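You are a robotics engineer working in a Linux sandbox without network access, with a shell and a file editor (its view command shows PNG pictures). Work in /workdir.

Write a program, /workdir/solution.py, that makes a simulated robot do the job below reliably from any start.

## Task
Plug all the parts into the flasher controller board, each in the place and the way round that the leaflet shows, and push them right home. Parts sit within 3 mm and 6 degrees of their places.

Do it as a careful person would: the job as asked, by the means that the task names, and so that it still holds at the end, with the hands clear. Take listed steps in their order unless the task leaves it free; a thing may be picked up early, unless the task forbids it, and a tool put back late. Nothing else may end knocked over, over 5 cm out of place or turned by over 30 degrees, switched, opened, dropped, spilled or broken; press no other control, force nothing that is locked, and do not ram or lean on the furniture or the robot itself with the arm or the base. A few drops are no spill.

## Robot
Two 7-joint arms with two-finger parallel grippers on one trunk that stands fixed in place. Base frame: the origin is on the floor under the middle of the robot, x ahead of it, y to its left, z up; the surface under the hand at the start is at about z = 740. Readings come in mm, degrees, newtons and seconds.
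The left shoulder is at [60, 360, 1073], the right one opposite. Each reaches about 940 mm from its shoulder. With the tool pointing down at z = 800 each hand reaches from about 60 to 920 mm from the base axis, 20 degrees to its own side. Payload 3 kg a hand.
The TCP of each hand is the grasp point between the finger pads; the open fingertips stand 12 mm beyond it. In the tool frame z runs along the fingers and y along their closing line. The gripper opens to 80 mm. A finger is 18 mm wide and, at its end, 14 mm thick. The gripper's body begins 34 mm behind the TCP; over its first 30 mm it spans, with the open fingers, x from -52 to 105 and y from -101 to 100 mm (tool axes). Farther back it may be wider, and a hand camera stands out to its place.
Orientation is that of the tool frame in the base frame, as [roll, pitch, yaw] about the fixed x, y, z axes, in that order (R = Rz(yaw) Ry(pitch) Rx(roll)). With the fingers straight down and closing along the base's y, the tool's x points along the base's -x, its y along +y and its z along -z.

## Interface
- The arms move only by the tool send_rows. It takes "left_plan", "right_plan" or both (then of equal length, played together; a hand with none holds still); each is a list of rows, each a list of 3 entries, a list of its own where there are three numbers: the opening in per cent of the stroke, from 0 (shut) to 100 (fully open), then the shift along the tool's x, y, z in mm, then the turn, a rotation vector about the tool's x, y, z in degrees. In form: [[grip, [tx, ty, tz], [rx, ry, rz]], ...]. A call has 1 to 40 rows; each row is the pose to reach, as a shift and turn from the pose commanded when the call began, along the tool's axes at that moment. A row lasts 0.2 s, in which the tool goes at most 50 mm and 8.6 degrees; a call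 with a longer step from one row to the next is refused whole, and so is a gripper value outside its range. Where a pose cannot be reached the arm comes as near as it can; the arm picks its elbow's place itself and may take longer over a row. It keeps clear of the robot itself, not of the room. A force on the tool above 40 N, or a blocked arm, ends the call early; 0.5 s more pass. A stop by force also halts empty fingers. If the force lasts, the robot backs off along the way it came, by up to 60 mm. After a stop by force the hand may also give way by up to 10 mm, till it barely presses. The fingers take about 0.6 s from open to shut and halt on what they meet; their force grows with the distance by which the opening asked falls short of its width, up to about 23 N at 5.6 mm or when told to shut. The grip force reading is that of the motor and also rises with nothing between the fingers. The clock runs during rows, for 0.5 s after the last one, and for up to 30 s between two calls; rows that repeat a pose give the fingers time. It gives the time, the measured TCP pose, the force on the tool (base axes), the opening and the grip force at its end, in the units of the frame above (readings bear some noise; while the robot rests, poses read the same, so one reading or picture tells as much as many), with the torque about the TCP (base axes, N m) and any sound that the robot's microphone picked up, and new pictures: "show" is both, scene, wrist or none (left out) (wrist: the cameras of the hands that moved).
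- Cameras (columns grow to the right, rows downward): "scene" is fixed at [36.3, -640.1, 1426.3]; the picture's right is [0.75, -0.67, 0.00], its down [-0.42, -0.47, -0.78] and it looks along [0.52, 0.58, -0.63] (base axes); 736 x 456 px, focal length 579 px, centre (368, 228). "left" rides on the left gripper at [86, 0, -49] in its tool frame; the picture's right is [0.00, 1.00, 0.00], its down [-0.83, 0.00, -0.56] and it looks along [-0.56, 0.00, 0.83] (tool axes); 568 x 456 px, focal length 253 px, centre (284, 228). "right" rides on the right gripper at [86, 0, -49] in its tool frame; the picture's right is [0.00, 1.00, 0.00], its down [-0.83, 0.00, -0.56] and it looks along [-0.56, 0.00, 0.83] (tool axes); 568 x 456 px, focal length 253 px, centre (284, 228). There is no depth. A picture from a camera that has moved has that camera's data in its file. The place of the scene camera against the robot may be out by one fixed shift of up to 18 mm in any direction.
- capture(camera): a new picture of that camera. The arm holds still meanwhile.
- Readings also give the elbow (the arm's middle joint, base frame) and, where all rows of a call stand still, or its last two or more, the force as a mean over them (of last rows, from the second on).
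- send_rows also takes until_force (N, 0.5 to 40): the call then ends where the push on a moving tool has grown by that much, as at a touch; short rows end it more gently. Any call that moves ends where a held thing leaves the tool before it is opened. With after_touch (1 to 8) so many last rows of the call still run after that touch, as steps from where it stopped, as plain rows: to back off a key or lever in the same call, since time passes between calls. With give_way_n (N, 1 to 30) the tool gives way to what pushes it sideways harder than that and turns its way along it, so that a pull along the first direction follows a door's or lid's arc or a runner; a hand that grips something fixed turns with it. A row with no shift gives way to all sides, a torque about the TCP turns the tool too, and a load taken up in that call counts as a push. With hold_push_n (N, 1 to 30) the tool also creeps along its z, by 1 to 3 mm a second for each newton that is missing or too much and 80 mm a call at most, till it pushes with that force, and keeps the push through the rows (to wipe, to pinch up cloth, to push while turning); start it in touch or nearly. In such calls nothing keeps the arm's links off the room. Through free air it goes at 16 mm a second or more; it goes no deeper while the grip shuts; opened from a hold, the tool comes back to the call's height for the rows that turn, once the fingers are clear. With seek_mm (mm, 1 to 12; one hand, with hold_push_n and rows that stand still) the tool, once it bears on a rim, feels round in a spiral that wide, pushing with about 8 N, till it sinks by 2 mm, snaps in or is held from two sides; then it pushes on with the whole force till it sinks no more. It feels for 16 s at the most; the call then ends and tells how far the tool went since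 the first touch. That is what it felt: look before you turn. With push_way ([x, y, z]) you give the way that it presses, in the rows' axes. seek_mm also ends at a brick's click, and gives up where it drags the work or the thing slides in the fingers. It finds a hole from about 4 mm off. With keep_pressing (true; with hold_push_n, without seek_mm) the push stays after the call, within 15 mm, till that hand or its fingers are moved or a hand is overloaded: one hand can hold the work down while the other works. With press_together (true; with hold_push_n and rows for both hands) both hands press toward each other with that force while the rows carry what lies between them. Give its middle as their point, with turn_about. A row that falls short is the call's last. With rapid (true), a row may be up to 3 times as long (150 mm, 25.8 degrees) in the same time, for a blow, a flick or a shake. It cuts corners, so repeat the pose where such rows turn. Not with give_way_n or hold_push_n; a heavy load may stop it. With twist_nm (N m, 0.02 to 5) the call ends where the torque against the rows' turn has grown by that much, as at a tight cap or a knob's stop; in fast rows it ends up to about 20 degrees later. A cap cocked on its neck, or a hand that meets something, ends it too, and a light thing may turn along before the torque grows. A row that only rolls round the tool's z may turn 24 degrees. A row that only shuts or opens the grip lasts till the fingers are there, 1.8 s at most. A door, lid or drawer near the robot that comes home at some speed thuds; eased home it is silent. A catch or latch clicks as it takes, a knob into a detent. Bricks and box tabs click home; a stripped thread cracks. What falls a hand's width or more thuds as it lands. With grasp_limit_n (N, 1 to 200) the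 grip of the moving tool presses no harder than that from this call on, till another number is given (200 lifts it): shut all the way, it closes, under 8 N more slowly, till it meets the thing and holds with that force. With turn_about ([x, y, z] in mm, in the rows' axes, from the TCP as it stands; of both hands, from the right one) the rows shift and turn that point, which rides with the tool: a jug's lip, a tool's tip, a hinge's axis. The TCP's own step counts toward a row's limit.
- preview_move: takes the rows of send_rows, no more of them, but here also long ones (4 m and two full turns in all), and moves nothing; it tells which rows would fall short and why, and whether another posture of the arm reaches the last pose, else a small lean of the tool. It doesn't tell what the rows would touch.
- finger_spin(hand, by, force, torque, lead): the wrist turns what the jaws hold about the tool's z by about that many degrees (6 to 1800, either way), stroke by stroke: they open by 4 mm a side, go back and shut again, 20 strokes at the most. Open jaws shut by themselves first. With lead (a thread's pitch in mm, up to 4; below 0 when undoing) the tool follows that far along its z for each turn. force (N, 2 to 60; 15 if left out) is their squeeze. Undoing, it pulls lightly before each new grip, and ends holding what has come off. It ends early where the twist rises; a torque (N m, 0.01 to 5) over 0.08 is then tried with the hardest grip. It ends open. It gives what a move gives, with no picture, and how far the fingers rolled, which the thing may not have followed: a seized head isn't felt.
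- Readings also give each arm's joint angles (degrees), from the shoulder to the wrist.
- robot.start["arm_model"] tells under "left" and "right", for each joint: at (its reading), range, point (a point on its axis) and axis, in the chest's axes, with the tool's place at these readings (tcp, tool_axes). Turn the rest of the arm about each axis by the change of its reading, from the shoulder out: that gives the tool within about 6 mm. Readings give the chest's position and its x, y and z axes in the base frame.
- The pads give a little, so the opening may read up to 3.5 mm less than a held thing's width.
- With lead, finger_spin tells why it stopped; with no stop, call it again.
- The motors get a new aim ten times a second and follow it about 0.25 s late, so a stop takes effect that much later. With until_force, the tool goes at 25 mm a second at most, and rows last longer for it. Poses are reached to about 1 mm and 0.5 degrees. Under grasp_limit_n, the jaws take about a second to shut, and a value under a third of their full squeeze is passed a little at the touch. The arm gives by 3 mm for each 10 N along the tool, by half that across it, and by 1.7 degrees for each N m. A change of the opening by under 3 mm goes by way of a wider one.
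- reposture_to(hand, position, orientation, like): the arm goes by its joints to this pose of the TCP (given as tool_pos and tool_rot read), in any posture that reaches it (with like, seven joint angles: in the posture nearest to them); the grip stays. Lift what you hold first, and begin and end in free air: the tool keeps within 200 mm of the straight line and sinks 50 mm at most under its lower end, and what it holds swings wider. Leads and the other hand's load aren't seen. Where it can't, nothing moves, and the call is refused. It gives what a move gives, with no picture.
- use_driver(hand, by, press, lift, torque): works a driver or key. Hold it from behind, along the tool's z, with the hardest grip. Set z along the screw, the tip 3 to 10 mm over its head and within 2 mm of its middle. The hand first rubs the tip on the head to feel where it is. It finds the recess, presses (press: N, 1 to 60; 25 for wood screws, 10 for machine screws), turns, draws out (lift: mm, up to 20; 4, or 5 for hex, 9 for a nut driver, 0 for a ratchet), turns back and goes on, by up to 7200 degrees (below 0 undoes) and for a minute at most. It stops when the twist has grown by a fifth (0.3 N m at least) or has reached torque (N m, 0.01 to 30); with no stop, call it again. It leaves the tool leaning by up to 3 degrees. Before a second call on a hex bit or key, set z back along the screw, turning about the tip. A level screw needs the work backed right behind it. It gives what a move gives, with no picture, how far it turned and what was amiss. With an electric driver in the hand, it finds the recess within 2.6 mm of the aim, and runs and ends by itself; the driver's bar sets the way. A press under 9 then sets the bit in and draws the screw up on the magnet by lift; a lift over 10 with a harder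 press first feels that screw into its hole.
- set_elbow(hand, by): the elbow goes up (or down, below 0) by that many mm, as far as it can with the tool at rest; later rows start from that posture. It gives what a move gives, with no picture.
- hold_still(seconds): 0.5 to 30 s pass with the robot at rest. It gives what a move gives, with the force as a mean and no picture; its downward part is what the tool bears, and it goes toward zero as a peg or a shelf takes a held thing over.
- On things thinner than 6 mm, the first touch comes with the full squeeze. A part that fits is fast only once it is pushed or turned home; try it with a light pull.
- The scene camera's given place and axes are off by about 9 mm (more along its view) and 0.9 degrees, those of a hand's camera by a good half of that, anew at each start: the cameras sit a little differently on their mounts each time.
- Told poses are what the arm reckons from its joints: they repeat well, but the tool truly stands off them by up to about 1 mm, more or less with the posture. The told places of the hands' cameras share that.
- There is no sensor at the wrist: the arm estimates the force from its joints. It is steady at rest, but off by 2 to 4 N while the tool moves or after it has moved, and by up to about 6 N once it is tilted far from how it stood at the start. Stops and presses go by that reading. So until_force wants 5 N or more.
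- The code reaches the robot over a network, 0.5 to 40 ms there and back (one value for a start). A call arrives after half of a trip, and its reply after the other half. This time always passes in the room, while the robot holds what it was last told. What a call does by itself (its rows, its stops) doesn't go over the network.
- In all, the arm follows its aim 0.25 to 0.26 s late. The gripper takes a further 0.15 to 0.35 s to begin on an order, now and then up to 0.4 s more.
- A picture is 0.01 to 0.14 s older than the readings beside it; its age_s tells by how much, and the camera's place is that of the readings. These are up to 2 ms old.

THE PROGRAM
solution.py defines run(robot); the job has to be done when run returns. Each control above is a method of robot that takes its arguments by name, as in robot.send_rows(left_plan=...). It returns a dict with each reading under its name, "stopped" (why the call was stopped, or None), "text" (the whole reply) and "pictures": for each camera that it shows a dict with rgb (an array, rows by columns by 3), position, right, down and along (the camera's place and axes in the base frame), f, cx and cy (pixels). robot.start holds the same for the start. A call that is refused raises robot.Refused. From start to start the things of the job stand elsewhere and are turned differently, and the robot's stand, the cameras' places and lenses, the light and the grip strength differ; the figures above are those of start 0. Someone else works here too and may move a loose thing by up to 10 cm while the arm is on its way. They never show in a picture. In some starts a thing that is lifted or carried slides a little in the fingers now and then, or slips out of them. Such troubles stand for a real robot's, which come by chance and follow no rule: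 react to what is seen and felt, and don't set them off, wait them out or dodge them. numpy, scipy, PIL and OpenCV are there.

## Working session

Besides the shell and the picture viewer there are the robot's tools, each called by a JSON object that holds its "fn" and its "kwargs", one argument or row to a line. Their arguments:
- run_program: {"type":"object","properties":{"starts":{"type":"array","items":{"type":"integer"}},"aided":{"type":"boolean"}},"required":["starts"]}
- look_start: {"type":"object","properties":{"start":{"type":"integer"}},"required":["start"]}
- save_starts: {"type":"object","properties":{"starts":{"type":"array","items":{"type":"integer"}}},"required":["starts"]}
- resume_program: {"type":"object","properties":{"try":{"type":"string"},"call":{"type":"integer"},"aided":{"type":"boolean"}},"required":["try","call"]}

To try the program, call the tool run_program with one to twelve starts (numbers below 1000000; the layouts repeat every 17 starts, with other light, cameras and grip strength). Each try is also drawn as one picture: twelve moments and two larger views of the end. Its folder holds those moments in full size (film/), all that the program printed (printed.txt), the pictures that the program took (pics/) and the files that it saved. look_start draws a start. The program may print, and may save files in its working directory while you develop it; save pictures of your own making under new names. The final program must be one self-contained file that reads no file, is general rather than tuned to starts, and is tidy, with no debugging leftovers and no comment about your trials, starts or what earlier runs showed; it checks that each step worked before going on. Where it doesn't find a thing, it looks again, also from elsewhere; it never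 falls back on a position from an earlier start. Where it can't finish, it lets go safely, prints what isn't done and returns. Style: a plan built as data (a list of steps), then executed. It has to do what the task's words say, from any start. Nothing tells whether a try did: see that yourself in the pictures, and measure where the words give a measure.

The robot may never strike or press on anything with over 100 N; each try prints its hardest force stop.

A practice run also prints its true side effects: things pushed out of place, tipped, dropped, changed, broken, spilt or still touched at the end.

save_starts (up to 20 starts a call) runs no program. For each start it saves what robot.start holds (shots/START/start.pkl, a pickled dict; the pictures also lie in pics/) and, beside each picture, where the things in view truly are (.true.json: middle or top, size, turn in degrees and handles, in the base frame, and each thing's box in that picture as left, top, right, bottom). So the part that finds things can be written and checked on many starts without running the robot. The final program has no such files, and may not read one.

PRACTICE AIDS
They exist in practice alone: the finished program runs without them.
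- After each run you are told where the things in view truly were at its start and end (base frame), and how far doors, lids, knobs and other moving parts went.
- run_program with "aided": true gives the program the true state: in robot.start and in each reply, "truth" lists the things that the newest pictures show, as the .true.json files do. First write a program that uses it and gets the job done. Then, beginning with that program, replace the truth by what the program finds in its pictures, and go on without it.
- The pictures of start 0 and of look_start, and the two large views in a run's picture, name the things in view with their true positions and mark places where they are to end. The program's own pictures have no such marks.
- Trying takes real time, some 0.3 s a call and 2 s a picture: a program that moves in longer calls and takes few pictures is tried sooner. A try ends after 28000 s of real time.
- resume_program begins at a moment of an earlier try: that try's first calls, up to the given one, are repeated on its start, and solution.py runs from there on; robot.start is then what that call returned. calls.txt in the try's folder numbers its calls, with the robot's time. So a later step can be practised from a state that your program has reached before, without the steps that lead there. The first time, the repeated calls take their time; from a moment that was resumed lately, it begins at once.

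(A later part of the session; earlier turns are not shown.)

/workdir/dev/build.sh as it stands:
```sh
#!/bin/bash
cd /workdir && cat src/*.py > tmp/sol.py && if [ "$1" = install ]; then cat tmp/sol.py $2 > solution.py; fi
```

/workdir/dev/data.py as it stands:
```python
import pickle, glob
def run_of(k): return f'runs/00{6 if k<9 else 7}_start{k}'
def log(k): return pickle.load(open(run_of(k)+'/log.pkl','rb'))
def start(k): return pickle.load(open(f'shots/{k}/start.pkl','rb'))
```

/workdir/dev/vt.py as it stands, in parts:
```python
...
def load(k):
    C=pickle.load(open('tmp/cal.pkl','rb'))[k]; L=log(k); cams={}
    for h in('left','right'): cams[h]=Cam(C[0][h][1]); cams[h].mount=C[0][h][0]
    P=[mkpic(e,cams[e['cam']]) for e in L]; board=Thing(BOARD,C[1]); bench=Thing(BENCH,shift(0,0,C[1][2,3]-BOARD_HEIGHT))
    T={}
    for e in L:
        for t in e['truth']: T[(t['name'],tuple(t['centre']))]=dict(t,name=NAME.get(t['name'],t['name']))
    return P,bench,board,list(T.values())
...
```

```bash
cd /workdir; cat dev/t12.py dev/rp.py dev/q.py dev/calls.py dev/v1.py dev/h1.py dev/s2.py; ls runs shots
```

```text
from vt import *
ORDER=[(ORANGE_PLUG,'12 V IN')]+[(GREEN_PLUG,f'LAMP {k}') for k in(1,2,3)]+[(CARD,'TIMER')]+[(RELAY,f'RELAY {k}') for k in(1,2,3)]+[(KNOB,'RATE'),(BUZZER,'BUZZER'),(BLUE_FUSE,'FUSE 3'),(YELLOW_FUSE,'FUSE 2'),(RED_FUSE,'FUSE 1')]
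class R: pass
def setup(k):
    P,bench,board,T=load(k)
    F,parts=pickle.load(open(f'tmp/found{k}.pkl','rb')); fit_=[Thing(HOLDER if h else LEAFLET,w) for h,l,w in F if h or l]; loose=[Part(KIND[n].model,w,None,KIND[n]) for n,w,*_ in parts]
    B,free=map_clutter(P,bench,[board]+fit_+loose); sc=Scene(board,{},fit_,loose,B,free)
    r=R(); r.start=start(k); rd=dict(r.start); arms=[Arm(r,h,rd) for h in('left','right')]
    for a in arms:
        rd[a.name+'_joint angles']=a.linkage.follow(np.array(PARKED_JOINTS,float),glide(a.linkage.posed(np.array(PARKED_JOINTS,float))[0],a.parking,step=10,angle=2))[-1]
        rd[a.name+'_tool_pos']=a.parking[:3,3]; rd[a.name+'_tool_rot']=[180,0,180]
    return sc,arms
def desc(m):
    put=m.goal@inverse(m.grasp.held)
    return f"{m.arm.name[0]}{'>' if m.plugs_in else '~'}({tool_yaw(m.grasp.pick):.0f},{tool_tilt(m.grasp.pick):.0f}|{tool_yaw(put):.0f},{tool_tilt(put):.0f} w{m.grasp.width:.0f}+{m.grasp.opening-m.grasp.width:.0f} {m.grasp.worth:.0f})"
def job(k):
    sc,arms=setup(k); txt=f'{k}:'; t0=time.time()
    for kind,socket in ORDER:
        c=[p for p in sc.loose if p.kind is kind]
        if not c: txt+=f' {kind.name} unseen;'; continue
        part=min(c,key=lambda p:distance(p.pose,sc.home(socket))); line=''; t1=time.time(); odd=part.pose[2,2]<.9 and 'fuse' not in kind.name
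        for n in range(3):
            part.blades_seen=part.upright; m=Planner(sc,arms,part,socket,[]).next_move()
            if not m: line+=' NONE'; odd=True; break
            line+=' '+desc(m)
            if m.plugs_in: break
            odd|=n>0 or 'fuse' not in kind.name; sc.loose.remove(part); part=part.at(m.goal); sc.loose.append(part)
        sc.loose.remove(part); sc.placed[socket]=kind
        if odd or len(sys.argv)==2 or m.grasp.opening-m.grasp.width<5: txt+=f'\n   {kind.name}{part.centre.round() if "NONE" in line else ""}{line} {time.time()-t1:.0f}s'
    return txt+f'\n   total {time.time()-t0:.0f}s'
if __name__=='__main__':
    from multiprocessing import Pool
    with Pool(2) as pool:
        for txt in pool.imap(job,[int(a) for a in sys.argv[1:]] or range(17)): print(txt,flush=True)
# replay a recorded run offline:  python3 rp.py 008_start0 [stop_at_call]
from vt import *
import glob
class Stop(BaseException): pass
class Replay:
    replay=True
    class Refused(Exception): pass
    def __init__(s,run,stop=10**9):
        s.dir='runs/'+run; s.log,s.events=pickle.load(open(s.dir+'/rec.pkl','rb')); s.n=0; s.start=s.log[0][2]; s.stop=stop
        s.files=dict(zip([n for n,e in enumerate(s.log) if e[0]=='capture'],sorted((f for f in glob.glob(s.dir+'/pics/*.png') if '/000_' not in f),key=lambda f:int(f.split('/')[-1].split('_')[0]))))
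    def shot(s,n,c): return dict(s.log[n][2]['pictures'][c],rgb=cv2.imread(s.files[n])[...,::-1].copy())
    def __getattr__(s,name):
        def call(**kw):
            s.n+=1
            if s.n>s.stop or s.n>=len(s.log): raise Stop()
            nm,k,reply=s.log[s.n]
            if nm!=name: print('DIVERGED at',s.n,nm,name); raise Stop()
            if isinstance(reply,str): raise s.Refused(reply)
            return dict(reply,pictures={c:s.shot(s.n,c) for c in reply['pictures']})
        return call
if __name__=='__main__':
    exec(open('dev/rec.py').read(),sol.__dict__)
    try: sol.run(Replay(sys.argv[1],*map(int,sys.argv[2:])))
    except Stop: pass
# helper: replay to a call and hand back the job
from rp import *
import io, contextlib
def cache(run):
    of=sol.find_parts
    def cached(kinds,pictures,others,wanted):
        f=f'tmp/cache_{run}.pkl'; big=len(pictures)>8 and not getattr(cached,'used',0)
        if big: cached.used=1
        if big and os.path.exists(f): return [Part(KIND[n].model,w,d,KIND[n],m,l) for n,w,d,m,l in pickle.load(open(f,'rb'))]
        r=of(kinds,pictures,others,wanted)
        if big: pickle.dump([(p.kind.name,p.pose,p.doubt,p.merit,p.lead) for p in r],open(f,'wb'))
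        return r
    sol.find_parts=cached
    return of
def pic_at(job,R,n):
    h=R.log[n][1]['camera']; arm=job.arms[h=='right']; shot=R.shot(n,h)
    w=R.log[[k for k in range(n) if R.log[k][0]!='capture'][-1]][2][h+'_width']
    return Picture(shot,arm.camera,told_pose(shot)@inverse(arm.camera.told),w)
def upto(run,n,quiet=True,rec=True):
    J={}
    init=sol.Job.__init__
    def spy(s,*a): init(s,*a); J['job']=s
    sol.Job.__init__=spy
    R=Replay(run,n)
    with contextlib.redirect_stdout(io.StringIO() if quiet else sys.stdout):
        try: sol.run(R)
        except Stop: pass
    sol.Job.__init__=init
    return J['job'],R
def joints(run):
    log,_=pickle.load(open(f'runs/{run}/rec.pkl','rb'))
    for n,(nm,kw,r) in enumerate(log):
        if nm=='send_rows':
            h='left' if 'left_plan' in kw else 'right'
            if len(kw[h+'_plan'])>8 and 'until_force' not in kw: print(n,h[0],np.round(r[h+'_tool_pos']),np.round(r[h+'_tool_rot']),np.round(r[h+'_joint angles']))
import sys,pickle,numpy as np
log,ev=pickle.load(open(f'/workdir/runs/{sys.argv[1]}/rec.pkl','rb'))
a,b=int(sys.argv[2]),int(sys.argv[3]); hand='left'
for n in range(a,min(b+1,len(log))):
    nm,kw,r=log[n]
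    if isinstance(r,str): print(n,nm,'REFUSED',r); continue
    if nm=='capture':
        h=kw['camera']; p=log[[k for k in range(n) if log[k][0]!='capture'][-1]][2][h+'_tool_pos']
        print(n,'capture',h,[(t['name'],t['centre'],t['yaw'],t['tilt']) for t in r.get('truth') or [] if np.linalg.norm(np.array(t['centre'])-p)<30]); continue
    h='left' if 'left_plan' in kw or kw.get('hand')=='left' else 'right'
    rows=kw.get(h+'_plan',[[0,[0]*3]])
    extra=[l for l in r['text'].split('\n') if not l.startswith(('left','right','time_s','chest'))]
    print(n,h[0],r['time_s'],len(rows),'g%.0f'%rows[-1][0],np.round(rows[-1][1],1),{k:(np.round(v,1).tolist()) for k,v in kw.items() if 'plan' not in k},r[h+'_tool_pos'],r[h+'_tool_rot'],'F',r[h+'_wrist_force'],'w',r[h+'_width'],[e[:int(sys.argv[4]) if len(sys.argv)>4 else 30] for e in extra])
# verification pictures of runs 009: how far from home does the fit put the part?
from q import *
import importlib.util
SOCK={s.socket:s.kind for s in PLAN}
def setup(run):
    log,ev=pickle.load(open(f'runs/{run}/rec.pkl','rb'))
    f=f'tmp/cal_{run}.pkl'
    if not os.path.exists(f):
        of=sol.Workplace.take_stock
        def spy(s,p): raise Stop()
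        sol.Workplace.take_stock=spy; job,R=upto(run,80); sol.Workplace.take_stock=of
        pickle.dump(([(a.camera.told,a.camera.mount,a.camera.tint) for a in job.arms],job.scene.board.pose),open(f,'wb'))
    cams,B=pickle.load(open(f,'rb')); R=Replay(run); job=Job(R,PLAN)
    for a,c in zip(job.arms,cams): a.camera=Camera(*c)
    job.scene=Scene(Thing(BOARD,B),{}); return job,R
if __name__=='__main__':
  ims=[];labs=[]
  for run in sys.argv[1:]:
    job,R=setup(run); sc=job.scene
    for n,(nm,kw,r) in enumerate(R.log):
        if nm=='capture' and n>3 and 'seek_mm' in R.log[n-3][1] and R.log[n-2][1][kw['camera']+'_plan'][0][0]>0:
            s=[e for e in R.events if e[1]=='choose' and e[0]<n][-1][2]['socket']; kind=SOCK[s]; p=pic_at(job,R,n)
            home=Part(kind.model,sc.home(s),kind=kind); B=job.board_in(p,[home]); home=home.at(B@shift(SOCKETS[s][0]))
            others=[Thing(BOARD,B)]+sc.things(sc.board); line=f'{n} {s:8s}'
            for up in (0,3,6):
                g=home.at(home.pose@shift(0,0,-up))   # as if the part stood this much too high
                f=fitted(loosened(g,(.7,.7,4,3,3,3 if len(kind.turns)<3 and kind is not BUZZER else .1)),[p],others); m=step_between(g.pose,f.pose)
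                line+=f' | {m[:3].round(1)} {np.linalg.norm(m[3:]):.1f} m{f.merit:.2f}'+(f' l{f.lead:.1f}' if up==0 else '')
            print(line); sc.placed[s]=kind
            ims.append(overlay(p,[home],others,sc=2,crop=50,raw=False)); labs.append(s)
  sheet(ims,7,labels=labs)
# in-hand pictures: prior (magenta) and the truth
from v1 import *
def cases(run):
    job,R=setup(run)
    for n,tag,d in R.events:
        if tag=='carried':
            p=pic_at(job,R,n); kind=KIND[d['kind']]
            T=[t for t in R.log[n][2].get('truth') or [] if NAME.get(t['name'],t['name'])==kind.name and np.linalg.norm(np.array(t['centre'])-p.tool[:3,3])<40]
            job.scene.placed={e[2]['socket']:SOCK[e[2]['socket']] for e in R.events if e[1]=='choose' and e[0]<n and e[2]['socket']!=[f for f in R.events if f[1]=='choose' and f[0]<n][-1][2]['socket']}
            yield n,job,p,kind,d,T[0] if T else None
if __name__=='__main__':
    ims=[];labs=[]; want=[int(a) for a in sys.argv[2:]]
    for n,job,p,kind,d,t in cases(sys.argv[1]):
        c=kind.model.centre
        print(n,kind.name,'prior',apply(d['before'],c).round(1),'fit',apply(d['held'],c).round(1),'true',t and apply(inverse(p.tool),t['centre']).round(1),t and (t['yaw'],t['tilt']))
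        if n in want:
            for w in ('before','held'):
                ims.append(overlay(p,[Thing(kind.model,p.tool@d[w])],job.scene.things(),sc=2,crop=(214,200,354,400))); labs.append(f'{n} {w}')
    sheet(ims,4,labels=labs)
# cache the survey's input of a run
from q import *
def survey_input(run):
    f=f'tmp/sv_{run}.pkl'
    if not os.path.exists(f):
        got={}; of=sol.find_parts
        def spy(kinds,pictures,others,wanted):
            got.update(pics=pictures,others=others); raise Stop()
        sol.find_parts=spy; job,R=upto(run,80); sol.find_parts=of
        T={}
        for nm,kw,r in R.log[:R.n+1]:
            for t in r.get('truth') or []: T[(t['name'],tuple(t['centre']))]=dict(t,name=NAME.get(t['name'],t['name']))
        cams=[(a.camera.told,a.camera.mount,a.camera.tint) for a in job.arms]
        pickle.dump((cams,[(p.raw,p.focal,p.middle,int(p.camera is job.arms[1].camera),p.tool,p.opening) for p in got['pics']],
                     [([k for k in('BENCH','BOARD','HOLDER','LEAFLET','TAPE') if getattr(sol,k) is t.model][0],t.pose) for t in got['others']],list(T.values())),open(f,'wb'))
    cams,P,O,T=pickle.load(open(f,'rb')); cams=[Camera(*c) for c in cams]
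    return [Picture(dict(rgb=r,f=f,cx=m[0]+.5,cy=m[1]+.5),cams[c],t,o) for r,f,m,c,t,o in P],[Thing(getattr(sol,k),w) for k,w in O],T
if __name__=='__main__':
    ims=[];labs=[]
    for run,name,xy in [('010_start5','relay',(422,31)),('010_start8','timer card',(612,-154)),('010_start9','relay',(485,197))]:
        P,O,T=survey_input(run); t=[t for t in T if t['name']==name and np.hypot(*(np.array(t['centre'][:2])-xy))<9][0]
        p,V=best_truth(t,P,O); V4=best_views(p,P,O,4); r=rated(p,V4,O); print(run,p.merit,r.merit,agreement(r,V4,O),edge_support(r,V4,O),marks_shown(r,V4,O),[P.index(v) for v in V])
        for v in (V+V)[:6]: ims.append(overlay(v,[p],O,sc=3,crop=36,raw=False)); labs.append(P.index(v))
    sheet(ims,6,labels=labs)
runs:
002_start1
003_start0
004_start0
005_start0
006_start0
006_start1
006_start2
006_start3
006_start4
006_start5
006_start6
006_start7
006_start8
007_start10
007_start11
007_start12
007_start13
007_start14
007_start15
007_start16
007_start9
008_start0
008_start1
008_start2
009_start0
009_start1
009_start2
010_start10
010_start3
010_start4
010_start5
010_start6
010_start7
010_start8
010_start9
011_start0
012_start2
012_start3
012_start4

shots:
0
1
10
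11
12
13
14
15
16
2
3
4
5
6
7
8
9
```

View /workdir/start0/pics/000_scene.png

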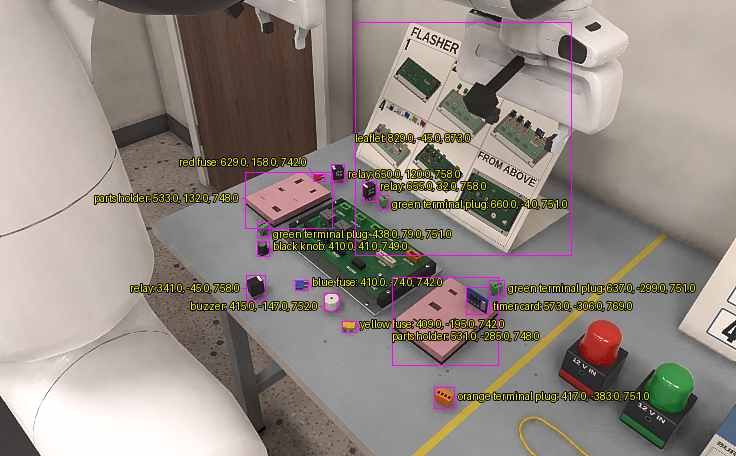

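```bash
cd /workdir && cp -r src tmp/src_v2 && cat dev/vt.py | head -60; cd dev; python3 -c "
import pickle,numpy as np
s=pickle.load(open('/workdir/shots/0/start.pkl','rb'))
for h in ('left','right'):
    m=s['arm_model'][h]
    for k in m: print(h,k,np.round(m[k],2).tolist())
for k in range(17):
    s=pickle.load(open(f'/workdir/shots/{k}/start.pkl','rb')); print(k,s['chest position'],s['left_tool_pos'],s['right_tool_pos'], np.round(s['chest axes'],2).tolist())
"
```

```text
import sys, os, pickle, time, subprocess
os.environ["OMP_NUM_THREADS"]=os.environ["OPENBLAS_NUM_THREADS"]="1"
os.chdir('/workdir'); subprocess.run(['dev/build.sh']); sys.path[:0]=['tmp','dev']
import sol
from sol import *
from data import *
np.set_printoptions(suppress=True,precision=2,linewidth=170)
def told(p): return pose(np.array([p['right'],p['down'],p['along']]).T,p['position'])
def ortho(T):
    T=T.copy(); T[:3,:3]=Rotation.from_matrix(T[:3,:3]).as_matrix(); return T
NOM=pose(np.array([[0,1,0],[-math.cos(math.radians(34.2)),0,-math.sin(math.radians(34.2))],[-math.sin(math.radians(34.2)),0,math.cos(math.radians(34.2))]]).T,(86,0,-49))
class Cam:
    def __init__(s,tint=(1,1,1)): s.mount=NOM.copy(); s.told=NOM.copy(); s.pad_point=None; s.tint=np.array(tint,np.float32)
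def mkpic(e,cam):
    return Picture(e['pic'],cam,ortho(told(e['pic']))@inverse(NOM),e['state'][e['cam']+'_width'])
def overlay(pic,things,others=(),sc=3,crop=None,found=False,raw=True):
    im=np.ascontiguousarray(pic.raw[...,::-1]) if raw else np.clip(pic.colours[...,::-1],0,255).astype(np.uint8)
    if crop is None: crop=(0,0,*pic.size)
    elif isinstance(crop,(int,float)):
        c=pic.project(things[0].centre).astype(int); crop=(c[0]-crop,c[1]-crop,c[0]+crop,c[1]+crop)
    x0,y0,x1,y1=map(int,crop)
    im=cv2.warpAffine(im,np.float32([[sc,0,(0.5-x0)*sc-0.5],[0,sc,(0.5-y0)*sc-0.5]]),(int((x1-x0)*sc),int((y1-y0)*sc)),flags=cv2.INTER_CUBIC)
    for t in things:
        e=visible_edges(pic,t,[o for o in list(others)+list(things) if o is not t and not (o.model is t.model and distance(o.pose,t.pose)<8)])
        if not len(e.points): continue
        for p in e.pixels: cv2.circle(im,tuple(np.int32(((p-(x0,y0)+.5)*sc-.5)*8)),6,(255,0,255),-1,cv2.LINE_AA,3)
        if found:
            o,c=find_edges(pic,e,2)
            for p,cc in zip(e.pixels+o[:,None]*e.across,c):
                if cc>.1: cv2.circle(im,tuple(np.int32(((p-(x0,y0)+.5)*sc-.5)*8)),4,(255,255,0),-1,cv2.LINE_AA,3)
    return np.ascontiguousarray(im[::-1,::-1])
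def sheet(ims,cols,out='tmp/a.png',labels=None):
    H=max(i.shape[0] for i in ims);W=max(i.shape[1] for i in ims)
    ims=[cv2.copyMakeBorder(i,0,H-i.shape[0],0,W-i.shape[1],0) for i in ims]
    for i,l in zip(ims,labels or []): cv2.putText(i,str(l),(3,13),0,0.45,(0,255,255),1)
    while len(ims)%cols: ims.append(ims[0]*0)
    cv2.imwrite(out,np.vstack([np.hstack(ims[i:i+cols]) for i in range(0,len(ims),cols)]))
TABLE=Thing(BENCH,shift(0,0,740))
SHOW=np.array([c[:3] for c in PALETTE.values()],np.uint8); SHOW[MATERIAL['unknown']]=(255,0,255); SHOW[MATERIAL['metal']]=(0,255,255); SHOW[MATERIAL['grey']]=(90,60,120)
def labels(p):
    l=likelihoods(p.features).argmax(2); im=SHOW[l][...,::-1].copy(); im[cv2.resize(p.clear,None,fx=4,fy=4)[:456,:568]<.5]//=3
    return np.ascontiguousarray(im[::-1,::-1])
NAME={'orange terminal plug':'orange plug','green terminal plug':'green plug','black knob':'knob'}
def load(k):
    C=pickle.load(open('tmp/cal.pkl','rb'))[k]; L=log(k); cams={}
    for h in('left','right'): cams[h]=Cam(C[0][h][1]); cams[h].mount=C[0][h][0]
    P=[mkpic(e,cams[e['cam']]) for e in L]; board=Thing(BOARD,C[1]); bench=Thing(BENCH,shift(0,0,C[1][2,3]-BOARD_HEIGHT))
    T={}
    for e in L:
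        for t in e['truth']: T[(t['name'],tuple(t['centre']))]=dict(t,name=NAME.get(t['name'],t['name']))
    return P,bench,board,list(T.values())
def compare(parts,T):
    names={k.name for k in KINDS}; out=[]; used=set()
    for t in T:
        if t['name'] not in names: continue
        c=[p for p in parts if p.kind.name==t['name'] and np.linalg.norm(p.centre-t['centre'])<12]
        if not c: out.append((t,None,None,None,None)); continue
        p=c[0]; used.add(id(p)); per=360/len(p.kind.turns)
        dy=0 if p.kind in(KNOB,BUZZER) or abs(p.pose[2,0])>.9 else (bearing(p.pose[:3,0])-t['yaw']+per/2)%per-per/2
        out.append((t,p,p.centre-t['centre'],dy,angle_between(p.pose[:3,2],Z)-t['tilt']))
left at [9.42, 3.56, 7.59, 118.37, -0.57, 58.11, 17.28]
left range [[-164.0, 164.0], [-99.0, 99.0], [-164.0, 164.0], [6.0, 174.0], [-164.0, 164.0], [-33.0, 179.0], [-209.0, 119.0]]
left point [[60.0, 360.0, 0.0], [60.0, 360.0, 0.0], [79.4, 356.8, 315.4], [158.1, 332.7, 310.3], [511.2, 223.6, 177.4], [511.2, 223.6, 177.4], [595.2, 197.4, 70.4]]
left axis [[0.0, 0.0, -1.0], [0.16, 0.99, 0.0], [-0.06, 0.01, -1.0], [0.29, 0.96, -0.01], [-0.81, 0.25, 0.53], [0.3, 0.95, 0.0], [0.0, -0.0, 1.0]]Traceback (most recent call last):
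  File "<string>", line 6, in <module>
    for k in m: print(h,k,np.round(m[k],2).tolist())
                          ~~~~~~~~^^^^^^^^
    return _wrapfunc(a, 'round', decimals=decimals, out=out)
    return _wrapit(obj, method, *args, **kwds)
    result = getattr(arr, method)(*args, **kwds)
numpy._core._exceptions._UFuncOutputCastingError: Cannot cast ufunc 'multiply' output from dtype('float64') to dtype('bool') with casting rule 'same_kind'
```

```bash
cd /workdir/dev; python3 -c "
import pickle,numpy as np
s=pickle.load(open('/workdir/shots/0/start.pkl','rb'))
m=s['arm_model']['right']
for k in ('range','axis'): print(k,np.round(m[k],2).tolist())
for k in range(17):
    s=pickle.load(open(f'/workdir/shots/{k}/start.pkl','rb')); print(k,s['chest position'],s['left_tool_pos'],s['right_tool_pos'], s['left_tool_rot'])
"; cat data.py
```

```text
range [[-164.0, 164.0], [-99.0, 99.0], [-164.0, 164.0], [6.0, 174.0], [-164.0, 164.0], [-33.0, 179.0], [-209.0, 119.0]]
axis [[0.0, 0.0, 1.0], [-0.08, 1.0, 0.0], [-0.04, -0.0, 1.0], [-0.09, 1.0, -0.0], [0.87, 0.08, -0.48], [-0.09, 1.0, -0.0], [-0.0, -0.0, -1.0]]
0 [-0.0, 0.1, 1072.9] [595.1, 197.3, 1043.4] [592.2, -313.8, 1072.4] [-180.0, 0.0, 180.0]
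1 [-0.0, -0.0, 1073.0] [510.6, 147.9, 1054.1] [629.6, -300.7, 1007.9] [-180.0, 0.0, -180.0]
2 [0.1, 0.1, 1073.2] [593.8, 301.4, 1061.5] [490.0, -200.9, 1091.3] [180.0, 0.0, 180.0]
3 [0.2, 0.1, 1073.2] [478.2, 82.7, 1052.9] [535.0, -315.9, 1024.3] [-180.0, -0.1, -179.9]
4 [0.1, 0.1, 1073.0] [525.7, 301.8, 1083.4] [623.1, -118.8, 1055.2] [180.0, 0.0, 180.0]
5 [0.0, 0.1, 1073.1] [500.0, 164.8, 1000.8] [484.5, -302.3, 1050.2] [-180.0, 0.0, 180.0]
6 [-0.0, -0.0, 1073.2] [590.9, 309.3, 1051.6] [656.1, -237.6, 1029.8] [180.0, -0.1, -180.0]
7 [-0.1, -0.0, 1073.0] [651.2, 131.9, 1027.6] [567.7, -349.0, 1006.2] [-180.0, 0.0, -179.9]
8 [-0.1, -0.0, 1073.0] [415.0, 321.4, 1094.2] [482.5, -51.4, 1031.4] [-180.0, 0.0, -180.0]
9 [-0.1, -0.1, 1073.1] [538.4, 268.9, 1053.4] [554.6, -197.3, 1046.6] [180.0, 0.0, -180.0]
10 [-0.2, 0.1, 1072.9] [657.5, 165.1, 1030.5] [475.3, -205.0, 1051.5] [179.9, 0.0, 179.9]
11 [-0.1, -0.1, 1073.0] [546.3, 184.6, 1081.0] [499.9, -229.9, 1036.2] [180.0, 0.0, -180.0]
12 [0.0, 0.2, 1073.0] [523.6, 216.2, 1062.1] [578.1, -362.2, 1031.6] [180.0, 0.0, -180.0]
13 [-0.1, 0.1, 1072.9] [529.5, 310.7, 1046.1] [629.2, -181.4, 1040.1] [180.0, 0.0, 180.0]
14 [-0.3, -0.1, 1073.1] [558.7, 156.5, 1024.1] [500.4, -365.2, 1043.0] [-180.0, 0.0, 179.9]
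15 [-0.1, 0.0, 1072.9] [478.5, 228.5, 1012.7] [465.2, -237.5, 1049.1] [-180.0, 0.0, -180.0]
16 [0.1, 0.1, 1072.9] [506.3, 262.5, 1090.0] [519.7, -222.9, 1053.9] [180.0, 0.0, -180.0]
import pickle, glob
def run_of(k): return f'runs/00{6 if k<9 else 7}_start{k}'
def log(k): return pickle.load(open(run_of(k)+'/log.pkl','rb'))
def start(k): return pickle.load(open(f'shots/{k}/start.pkl','rb'))
```

```bash
cd /workdir; cat > dev/ins2.py <<'E'
import sys,pickle,numpy as np,re
np.set_printoptions(suppress=True,precision=1)
for run in sys.argv[1:]:
    log,ev=pickle.load(open(f'/workdir/runs/{run}/rec.pkl','rb')); print(run)
    for n,(nm,kw,r) in enumerate(log):
        if 'seek_mm' in kw:
            h='left' if 'left_plan' in kw else 'right'
            c=[e for e in ev if e[1]=='choose' and e[0]<n][-1][2]; held=[e for e in ev if e[1]=='carried' and e[0]<n][-1][2]['held']
            put=c['goal']@np.linalg.inv(held); f=log[n-1][2]
            ex=lambda r:' '.join(l for l in r['text'].split('\n') if not l.startswith(('left','right','time_s','chest')))
            print(n,c['socket'],np.array(f[h+'_tool_pos'])-put[:3,3],np.array(f[h+'_wrist_force']),f.get('heard',''),'|',np.array(r[h+'_tool_pos'])-put[:3,3],round(r[h+'_wrist_force'][2]),round(r['time_s']-f['time_s']),r.get('heard',''),ex(r)[:60])
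E
python3 dev/ins2.py 012_start2 012_start3 012_start4
```

```text
012_start2
137 12 V IN [ 0.2 -0.6  8.8] [-1.6 -0.3  1.4]  | [0.2 0.1 0.5] 2 4 snap the right tool went since the first touch: [0.1, 0.4, -6.3] 
154 LAMP 1 [ 0.2 -0.3  4.9] [ 0.1 -1.4 -1.5]  | [ 0.3  0.1 -0.3] 1 6 snap the left tool went since the first touch: [0.0, 0.3, -4.8] h
171 LAMP 2 [ 0.1 -0.7  4.4] [1.6 1.  0.8]  | [ 0.  -0.7 -0.3] 2 6 snap the left tool went since the first touch: [-0.2, -0.1, -4.5]
188 LAMP 3 [-0.  -0.1  5.5] [ 0.2 -0.2  1.5]  | [-0.  -0.1 -0.2] 2 8 snap the left tool went since the first touch: [0.0, -0.1, -5.4] 
205 TIMER [0.2 0.2 6.7] [-1.6  1.4  2.5]  | [0.4 0.4 0.9] 1 3 snap the right tool went since the first touch: [-0.1, 0.2, -5.3]
222 RELAY 1 [0.6 0.  4.8] [0.3 0.1 0.6]  | [0.4 1.3 1. ] -4 7  the left tool went since the first touch: [-0.1, 1.3, -3.9] 
229 RELAY 1 [0.2 0.3 4.9] [-0.8  0.5 -0.6]  | [ 2.4 -0.1 -0.6] 1 9 snap the left tool went since the first touch: [2.2, -0.4, -5.6] 
246 RELAY 2 [ 0.1 -0.1  4.9] [-0.4 -1.4 -0.9]  | [-0.4  0.6 -0.7] 0 7 snap the left tool went since the first touch: [-0.6, 0.8, -5.4] 
263 RELAY 3 [0.4 0.3 4.4] [ 0.1  0.4 -0.5]  | [ 4.  -0.5  1.1] -1 9  the left tool went since the first touch: [3.2, -0.6, -3.2] 
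270 RELAY 3 [ 0.6 -0.1  4.6] [ 0.6  0.2 -0.9]  | [ 2.1  0.9 -1. ] -1 8 snap the left tool went since the first touch: [1.5, 0.9, -5.6] h
287 RATE [0.1 0.3 0.8] [ 1.   0.2 -0.2] snap | [-0.4  0.7  0.8] 2 7  the left tool went since the first touch: [-0.5, 0.4, 0.0] s
310 BUZZER [ 0.1 -0.2  7.9] [-0.6 -0.1  2.1]  | [-0.7  0.8  8.2] 0 9  the left tool went since the first touch: [-0.9, 0.9, 0.6] s
317 BUZZER [0.7 0.1 8.4] [0.1 0.7 2.9]  | [3.8 3.9 6.2] 2 13  the left tool went since the first touch: [3.0, 3.7, -1.8] s
324 BUZZER [-0.2 -0.2  7.9] [0.1 0.1 0.4]  | [-3.9 -1.1 -0.2] 2 6 snap the left tool went since the first touch: [-4.1, -0.9, -8.0]
380 BUZZER [0.4 0.1 3.7] [-0.4  0.3  0.3]  | [0.5 0.4 0.1] 0 2 snap the left tool went since the first touch: [0.2, 0.3, -3.3] h
415 FUSE 3 [-0.  -0.2  2.3] [ 0.7 -3.9 -0.2]  | [-0.5  0.  -2.8] -2 2 snap the left tool went since the first touch: [-0.3, 0.0, -4.0] 
505 FUSE 2 [-0.8  0.4  3.7] [ 2.1 -0.7  2.3]  | [-1.1  0.1 -1.8] 3 3 snap the right tool went since the first touch: [-0.4, 0.0, -5.0]
523 FUSE 1 [ 1.   0.1 11.7] [ 0.1 -2.3  1. ]  | [-3.7 -0.1  0.8] 4 6  the left tool went since the first touch: [-2.8, -0.2, -5.3]
530 FUSE 1 [-0.9 -0.5  1.7] [ 0.1 -1.8  2.9]  | [-8.9 -1.9 -5. ] 2 16  the left tool went since the first touch: [-8.0, -1.1, -6.5]
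537 FUSE 1 [-0.6  0.4 -1.6] [ 1.4 -2.4  1.3]  | [-0.9  0.2 -2.3] 1 1  stops so far: 1, the hardest at 40 N stopped in row 2 (left 
544 FUSE 1 [-0.4  0.7 -1.7] [ 1.5 -2.8  0.7]  | [-0.7  0.6 -2.2] 1 1  stops so far: 2, the hardest at 40 N stopped in row 2 (left 
577 FUSE 1 [-0.4 -0.1  6. ] [ 2.6 -2.3  2.5] snap | [-2.6  0.1  3.1] 0 14  the left tool went since the first touch: [-2.3, 0.1, -2.9] 
640 FUSE 1 [0.  0.1 5.2] [ 1.5 -1.3  1.6]  | [-1.9  3.8 -0.6] 3 7  the left tool went since the first touch: [-2.1, 3.9, -5.8] 
647 FUSE 1 [0.9 0.4 1.7] [1.2 1.1 0.4]  | [  2.2  13.7 -10. ] 2 12  the left tool went since the first touch: [0.9, 13.3, -11.4]
654 FUSE 1 [-0.9  0.2  4.9] [ 2.3 -0.3  0.3]  | [1.5 1.7 4.1] 0 3  the left tool went since the first touch: [2.3, 1.7, -0.9] s
661 FUSE 1 [0.8 0.5 8.8] [ 1.8 -0.4 -0.4]  | [3.8 4.7 4.6] -1 4  the left tool went since the first touch: [2.5, 4.1, -4.2] s
695 FUSE 1 [ 0.6 -0.5  0.9] [ 2.   0.  -1.1]  | [ 0.9 -0.7  1. ] -1 2  the left tool went since the first touch: [0.3, -0.2, 0.2] s
702 FUSE 1 [0.  0.2 1.3] [2.1 0.7 0.1]  | [1.5 1.8 1.3] -1 3  the left tool went since the first touch: [1.3, 1.7, 0.1] st
709 FUSE 1 [-0.7 -0.1  1.3] [-0.2  0.7 -0.3]  | [2.  2.2 1.3] 0 4  the left tool went since the first touch: [2.6, 2.3, 0.0] st
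716 FUSE 1 [1.2 1.1 1.3] [-2.9  1.4  6.7]  | [ 0.6 -0.6  1.3] 4 5  the left tool went since the first touch: [-0.2, -1.4, 0.0] 
750 FUSE 1 [ 0.  -0.7  1.4] [ 1.6 -0.8 -0.5]  | [-2.6 -3.   0.1] 5 17  the left tool went since the first touch: [-2.4, -2.6, -1.0]
757 FUSE 1 [-0.1  0.2  1. ] [ 2.1 -0.7  1.5]  | [-2.3  2.2 -0. ] 8 17  the left tool went since the first touch: [-2.2, 2.1, -0.9] 
764 FUSE 1 [ 0.7 -0.4  0.6] [ 2.1 -0.7  5.3]  | [ 0.5  2.7 -0. ] 8 17  the left tool went since the first touch: [-0.1, 3.1, -0.4] 
771 FUSE 1 [ 0.  -0.4 -0.2] [0.4 0.1 5.6]  | [-3.1 -0.6 -0.4] 8 17  the left tool went since the first touch: [-3.1, -0.2, -0.2]
012_start3
45 12 V IN [0.4 0.1 6.1] [-0.5  2.2  2.6]  | [ 0.3 -0.3  0.4] 2 4 snap the right tool went since the first touch: [-0.1, -0.1, -5.7
62 LAMP 1 [0.3 0.8 5.1] [-1.4  0.4  1.9]  | [ 0.1  1.2 -0.9] 1 4 snap the right tool went since the first touch: [-0.1, 0.4, -5.9]
80 LAMP 2 [ 1.1 -0.   6.5] [2.  0.7 0.7]  | [ 0.9 -0.2  0.1] 1 5 snap the right tool went since the first touch: [-0.1, -0.3, -5.9
98 LAMP 3 [-0.3 -0.1  5.7] [-1.   1.3  0.8]  | [-0.5 -0.3 -0.5] 2 3 snap the right tool went since the first touch: [-0.4, -0.3, -5.9
119 TIMER [0.1 0.3 3.3] [-0.1  1.2  0.8]  | [ 0.3  0.5 -1.1] 2 4 snap the right tool went since the first touch: [0.0, 0.2, -4.1] 
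154 RELAY 1 [0.8 0.4 4.6] [-1.1 -2.7  0.6]  | [-1.1  1.4  2.8] 3 7  the left tool went since the first touch: [-1.9, 1.2, -1.7] 
161 RELAY 1 [0.5 0.7 5.3] [-0.7 -2.3  1.6]  | [ 3.   0.4 -0.7] 3 8 snap the left tool went since the first touch: [2.1, -0.1, -5.6] 
178 RELAY 2 [-0.4 -0.6 10.5] [0.  1.6 1.4]  | [ 0.1  0.8 -0.8] 1 3 snap the right tool went since the first touch: [0.3, 1.0, -11.0]
195 RELAY 3 [0.2 0.9 5.1] [ 0.8 -0.9  0.7]  | [ 1.8  0.8 -0.1] -1 8 snap the left tool went since the first touch: [1.7, -0.1, -5.3] 
212 RATE [-0.  -0.8  0.8] [-2.6 -1.5  6.7] snap | [-0.3 -1.   0.8] -1 5  the right tool went since the first touch: [-0.3, -0.2, 0.0]
239 BUZZER [ 0.5 -0.7  5.9] [-0.3  0.3  0.1]  | [-0.3 -0.5  0.4] 3 3 snap the right tool went since the first touch: [-0.3, -0.1, -5.3
280 FUSE 3 [ 0.1 -0.2  2.4] [-1.2  2.9 -2. ]  | [-0.6 -0.2 -0.7] 1 2 snap the right tool went since the first touch: [-0.4, -0.1, -2.3
322 FUSE 2 [-0.1 -0.   4.9] [-0.3  2.2  2.3]  | [-0.1  0.5 -0.1] 2 5 snap the left tool went since the first touch: [-0.1, 0.4, -4.9] 
012_start4
46 12 V IN [-0.   0.3  5.4] [-1.6  0.9 -1.7]  | [ 0.1  0.6 -0. ] 0 8 snap the right tool went since the first touch: [0.0, 0.2, -5.1] 
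63 LAMP 1 [0.2 0.2 6.4] [1.  0.3 1.9]  | [0.4 0.9 0.1] 2 4 snap the left tool went since the first touch: [-0.1, 0.5, -5.9] 
80 LAMP 2 [-0.2 -0.1  5.9] [1.3 0.4 1.4]  | [-0.5  0.2  0.1] 2 4 snap the left tool went since the first touch: [-0.1, 0.2, -5.5] 
97 LAMP 3 [0.  0.7 4.5] [-1.2  0.7 -1.5]  | [-0.2  0.6 -0.3] -1 6 snap the right tool went since the first touch: [-0.1, 0.0, -4.8]
114 TIMER [0.3 0.4 5.5] [-0.6  0.6  0.9]  | [0.3 0.5 0.4] 2 5 snap the right tool went since the first touch: [-0.4, -0.1, -4.7
148 RELAY 1 [0.2 0.3 5.2] [1.6 1.2 0.3]  | [-0.8  0.2  0.2] 0 6 snap the left tool went since the first touch: [-1.3, 0.0, -4.9] 
166 RELAY 2 [-0.   0.6  4.9] [1.8 0.6 0.2]  | [ 1.2  0.9 -0.2] 0 8 snap the left tool went since the first touch: [1.3, 0.4, -5.0] h
183 RELAY 3 [1.1 0.5 5.6] [2.5 0.8 2.1]  | [0.9 0.2 0.1] 1 11 snap the left tool went since the first touch: [0.0, -0.2, -5.6] 
200 RATE [0.2 0.9 0.6] [ 1.3  2.2 -0.5] snap | [0.2 0.9 0.7] 0 8  the left tool went since the first touch: [0.0, 0.0, 0.0] st
229 BUZZER [0.1 0.5 4.7] [ 2.8  1.2 -0.4]  | [0.2 0.8 0.8] 1 3 snap the left tool went since the first touch: [-0.1, 0.4, -3.7] 
267 FUSE 3 [ 0.6 -0.   3.8] [2.3 1.2 2.2]  | [-0.4  0.4 -0.4] 6 4 snap the left tool went since the first touch: [-0.6, 0.3, -3.7] 
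303 FUSE 2 [-0.7  1.2  4.2] [-1.2  1.1  0.6]  | [-1.2  1.   0.4] 2 2 snap the right tool went since the first touch: [-0.4, -0.1, -3.6
```

```bash
cd /workdir; timeout 500 python3 dev/h1.py 012_start3 58 94 174 235 252 276; grep -n "choose\|r>\|l>\|r~\|l~\|look " runs/012_start3/printed.txt | head -60
```

```text
41 orange plug prior [-7.4 -0.2 10.4] fit [-8.2 -0.1  9.4] true [-8.6 -1.7  9.6] (-90.0, 1)
58 green plug prior [ 0.1  0.2 12.5] fit [-1.6  0.1 11.3] true [-1.1 -0.1 10.9] (-90.0, 0)
76 green plug prior [ 0.8 -0.2 13. ] fit [-0.2  0.2 12.1] true [ 0.1 -1.6 12.9] (-91.0, 1)
94 green plug prior [-0.8  0.  11.6] fit [-1.8 -0.  11.4] true [-2.1 -1.5 11.6] (-90.0, 0)
115 timer card prior [ 1.2  0.  13.8] fit [-0.4 -0.1 13.4] true [-1.3 -0.2 12.3] (-90.0, 1)
134 relay prior [ 2.4  0.  16.8] fit [ 2.6 -0.1 17.3] true [ 2.3 -0.9 17.8] (-90.0, 1)
150 relay prior [-0.4  0.  17.2] fit [-0.8 -0.1 17. ] true [ 0.1 -0.6 16.6] (-91.0, 0)
157 relay prior [-0.8 -0.1 17. ] fit [-1.3 -0.3 16.9] true [-0.7 -1.  16.9] (-90.0, 3)
174 relay prior [-0.8  0.  14.4] fit [-2.6  0.  13.6] true [-3.9  0.1 13.3] (-90.0, 1)
191 relay prior [ 6.7 -0.  17.6] fit [ 6.3 -0.1 17.8] true [ 5.1 -0.7 19.2] (-90.0, 0)
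208 knob prior [0.5 0.  7.4] fit [-0.1 -0.4  6.2] true [-0.4 -0.2  6.5] (-124.0, 2)
235 buzzer prior [-0.4 -0.  10.8] fit [-0.3  0.  10.4] true [-1.5  0.6 10.8] (-89.0, 1)
252 blue fuse prior [ 3.3 -0.   9.9] fit [ 2.4  0.1 10.5] true [ 2.3 -0.6  9.8] (-136.0, 88)
276 blue fuse prior [-1.1 -0.  15.7] fit [-2.2 -0.  14.5] true [-2.8 -0.1 14. ] (91.0, 1)
295 yellow fuse prior [ 0.9 -0.  12.3] fit [-0.4 -0.2 12.2] true [-1.2 -1.1 11.8] (-134.0, 88)
318 yellow fuse prior [-3.5 -0.  15.2] fit [-3.5 -0.  15.5] true [-4.   0.8 16.4] (90.0, 1)
3:[32] 12 V IN [ 705. -408.  752.] up 1.0 r>(75,30|-90,30 w14+9)
4:[34]   look [ 0.1 -0.8  0. ] merit 0.94 lead 3.7 calls 1
8:[50] LAMP 1 [567. -23. 751.] up 1.0 r>(-20,-0|90,-1 w14+9)
9:[52]   look [ 0.9 -0.8 -0.2] merit 0.94 lead 3.8 calls 1
13:[67] LAMP 2 [486. 127. 752.] up 1.0 r>(-268,-0|-90,0 w14+9)
14:[69]   look [ 0.6 -2.4 -0.3] merit 0.94 lead 3.9 calls 1
18:[85] LAMP 3 [ 799. -342.  752.] up 1.0 r>(8,-0|-180,0 w16+9)
19:[87]   look [ 0.1 -0.2 -0.2] merit 0.96 lead 5.0 calls 1
23:[104] TIMER [ 715. -303.  769.] up 1.0 r>(-262,-0|90,3 w5+9)
24:[109]   look [-0.1 -0.9 -1.1] merit 0.78 lead 2.9 calls 4
28:[124] RELAY 1 [572.  70. 748.] up 0.0 l~(-186,52|0,-37 w23+9)
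29:[127]   look [-0.6  0.4 -0.1] merit 0.74 lead 1.2 calls 1
31:[140]   look [-0.1 -0.2 -0.2] merit 0.92 lead 3.8 calls 1
32:[142] RELAY 1 [535.  61. 758.] up 1.0 l>(-1,-0|-0,-1 w23+9)
33:[144]   look [ 0.1 -0.5 -0.3] merit 0.98 lead 4.0 calls 1
39:[166] RELAY 2 [551. -80. 758.] up 1.0 r>(84,-0|90,-0 w16+9)
40:[168]   look [ 1.1 -1.1 -0.4] merit 1.02 lead 4.1 calls 1
44:[183] RELAY 3 [894. 118. 759.] up 1.0 l>(-13,-30|-90,-30 w16+9)
45:[185]   look [-0.3  1.  -0.2] merit 0.95 lead 2.2 calls 1
49:[200] RATE [ 497. -395.  749.] up 1.0 r>(14,-0|15,-0 w18+9)
50:[202]   look [-0.2 -0.4  0.1] merit 1.06 lead 0.0 calls 1
54:[217]   look [-0.8 -0.3 -0. ] merit 1.02 lead 0.0 calls 1
55:[222]   look [ 0.2 -0.9  0.1] merit 0.98 lead 0.0 calls 1
57:[227] BUZZER [ 619. -411.  752.] up 1.0 r>(-4,-0|30,0 w23+9)
58:[229]   look [0.6 1.3 0.3] merit 1.06 lead 0.0 calls 1
62:[244] FUSE 3 [ 553. -134.  742.] up 0.0 r~(-28,-0|-225,0 w19+9)
63:[246]   look [0.9 0.3 0.2] merit 0.90 lead 0.0 calls 1
65:[258]   look [ 2.  -3.1  0.1] merit 0.88 lead 0.0 calls 1
66:[260] FUSE 3 [ 536. -101.  742.] up 0.0 r>(-225,42|-0,-46 w19+9)
67:[262]   look [-0.1 -0.   0.2] merit 0.94 lead 0.0 calls 1
69:[267] FUSE 3 [ 535. -101.  742.] up 0.0 r>(-225,42|-0,-45 w19+9)
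70:[269]   look [ 0.3 -0.1  0.1] merit 0.96 lead 0.0 calls 1
74:[285] FUSE 2 [808. -92. 742.] up 0.0 r~(-170,15|-225,15 w19+9)
75:[288]   look [ 0.6 -2.2  0.3] merit 0.96 lead 0.0 calls 1
77:[301]   look [ 0.9 -2.3  0.1] merit 0.94 lead 0.0 calls 1
78:[303] FUSE 2 [534. -53. 742.] up 0.0 r>(-224,42|-0,-46 w19+9)
79:[305]   look [-0.1 -0.1  0.4] merit 0.94 lead 0.0 calls 1
81:[310] FUSE 2 [534. -53. 743.] up 0.0 l>(-44,-27|-180,60 w19+9)
82:[312]   look [-0.9  3.6 -0. ] merit 0.82 lead 0.0 calls 1
```

View /workdir/tmp/a.png

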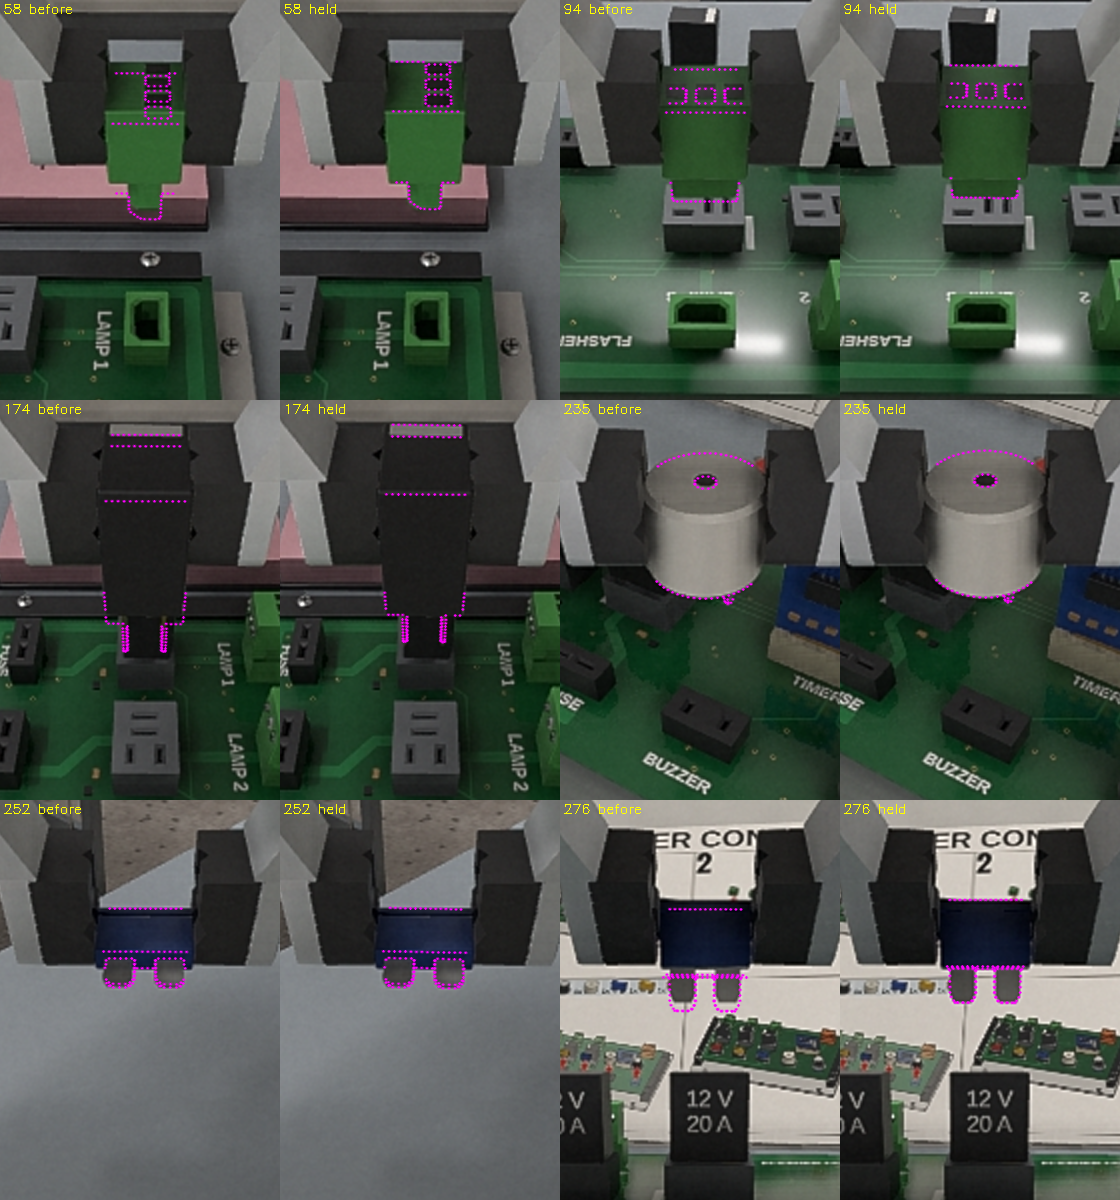

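```bash
cd /workdir; sed -n 62,110p runs/012_start3/printed.txt; python3 dev/calls.py 012_start3 261 270 80 | cut -c1-260
```

```text
[244] FUSE 3 [ 553. -134.  742.] up 0.0 r~(-28,-0|-225,0 w19+9)
[246]   look [0.9 0.3 0.2] merit 0.90 lead 0.0 calls 1
[252]   held [-0.9  0.1  0.6] [-0.6 -0.8  0.5] sup 0.08
[258]   look [ 2.  -3.1  0.1] merit 0.88 lead 0.0 calls 1
[260] FUSE 3 [ 536. -101.  742.] up 0.0 r>(-225,42|-0,-46 w19+9)
[262]   look [-0.1 -0.   0.2] merit 0.94 lead 0.0 calls 1
blue fuse for FUSE 3: the fingers met something
[267] FUSE 3 [ 535. -101.  742.] up 0.0 r>(-225,42|-0,-45 w19+9)
[269]   look [ 0.3 -0.1  0.1] merit 0.96 lead 0.0 calls 1
[276]   held [-1.1 -0.  -1.2] [ 0.1 -1.6 -0.1] sup 0.20
[280]   push True off [-0.6 -0.2 -0.7] snap
[283]   seat True [ 0.3  0.1  0.2 -0.   0.   0. ] merit 0.72 calls 1
[285] FUSE 2 [808. -92. 742.] up 0.0 r~(-170,15|-225,15 w19+9)
[288]   look [ 0.6 -2.2  0.3] merit 0.96 lead 0.0 calls 1
[295]   held [-1.3 -0.2 -0.1] [-0.5 -0.8  0.1] sup 0.07
[301]   look [ 0.9 -2.3  0.1] merit 0.94 lead 0.0 calls 1
[303] FUSE 2 [534. -53. 742.] up 0.0 r>(-224,42|-0,-46 w19+9)
[305]   look [-0.1 -0.1  0.4] merit 0.94 lead 0.0 calls 1
yellow fuse for FUSE 2: the fingers met something
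[310] FUSE 2 [534. -53. 743.] up 0.0 l>(-44,-27|-180,60 w19+9)
[312]   look [-0.9  3.6 -0. ] merit 0.82 lead 0.0 calls 1
[318]   held [-0.  -0.   0.3] [-0.   0.6  0. ] sup 0.60
[322]   push True off [-0.1  0.5 -0.1] snap
[325]   seat True [-0.1  0.6  0.  -0.3 -0.  -0. ] merit 0.63 calls 1
[328] FUSE 1 NONE
[360]   looked 14 missing [] last ('red fuse', array([836., -45., 742.]), np.float64(0.88))
[360] stock 1 0.88 []
[362] FUSE 1 NONE
[394]   looked 14 missing [] last ('red fuse', array([836., -45., 742.]), np.float64(0.88))
[394] stock 1 0.88 []
[396] FUSE 1 NONE
Not done: red fuse into FUSE 1

















261 r 521.6 20 g35 [-128.4  465.7  247.9] {} [527.8, -93.9, 802.3] [-180.0, -42.0, -45.3] F [-0.8, -0.1, 0.6] w 28.2 []
262 capture right []
263 r 522.7 2 g35 [-9.2 -0.  10.7] {} [528.5, -94.6, 788.0] [-179.9, -42.0, -44.9] F [1.3, 0.9, 1.4] w 28.2 []
264 r 526.1 15 g35 [-25.2   0.   26.9] {'until_force': 6.0} [528.4, -94.3, 755.3] [180.0, -42.0, -45.4] F [-1.6, 1.3, 0.2] w 28.2 ['stopped in row 14 (right hand): the force on the tool changed by as much as was ']
265 r 527.4 4 g35 [ 33.5   0.  -37.2] {} [528.2, -94.0, 804.9] [-179.9, -42.0, -45.4] F [-0.2, -0.3, 1.3] w 28.2 []
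266 r 532.0 20 g35 [343.7 418.4 -21.1] {} [400.7, -559.3, 1052.2] [-179.8, 0.1, 179.9] F [-0.1, 1.7, 0.3] w 28.2 []Traceback (most recent call last):
  File "/workdir/dev/calls.py", line 13, in <module>
    print(n,h[0],r['time_s'],len(rows),'g%.0f'%rows[-1][0],np.round(rows[-1][1],1),{k:(np.round(v,1).tolist()) for k,v in kw.items() if 'plan' not in k},r[h+'_tool_pos'],r[h+'_tool_rot'],'F',r[h+'_wrist_force'],'w',r[h+'_width'],[e[:int(sys.argv[4]) if len(sys.argv)>4 else 30] for e in extra])
                                                                                       ~~~~~~~~^^^^^
    return _wrapfunc(a, 'round', decimals=decimals, out=out)
    return _wrapit(obj, method, *args, **kwds)
    result = getattr(arr, method)(*args, **kwds)
numpy._core._exceptions._UFuncNoLoopError: ufunc 'multiply' did not contain a loop with signature matching types (dtype('<U5'), dtype('float64')) -> None
```

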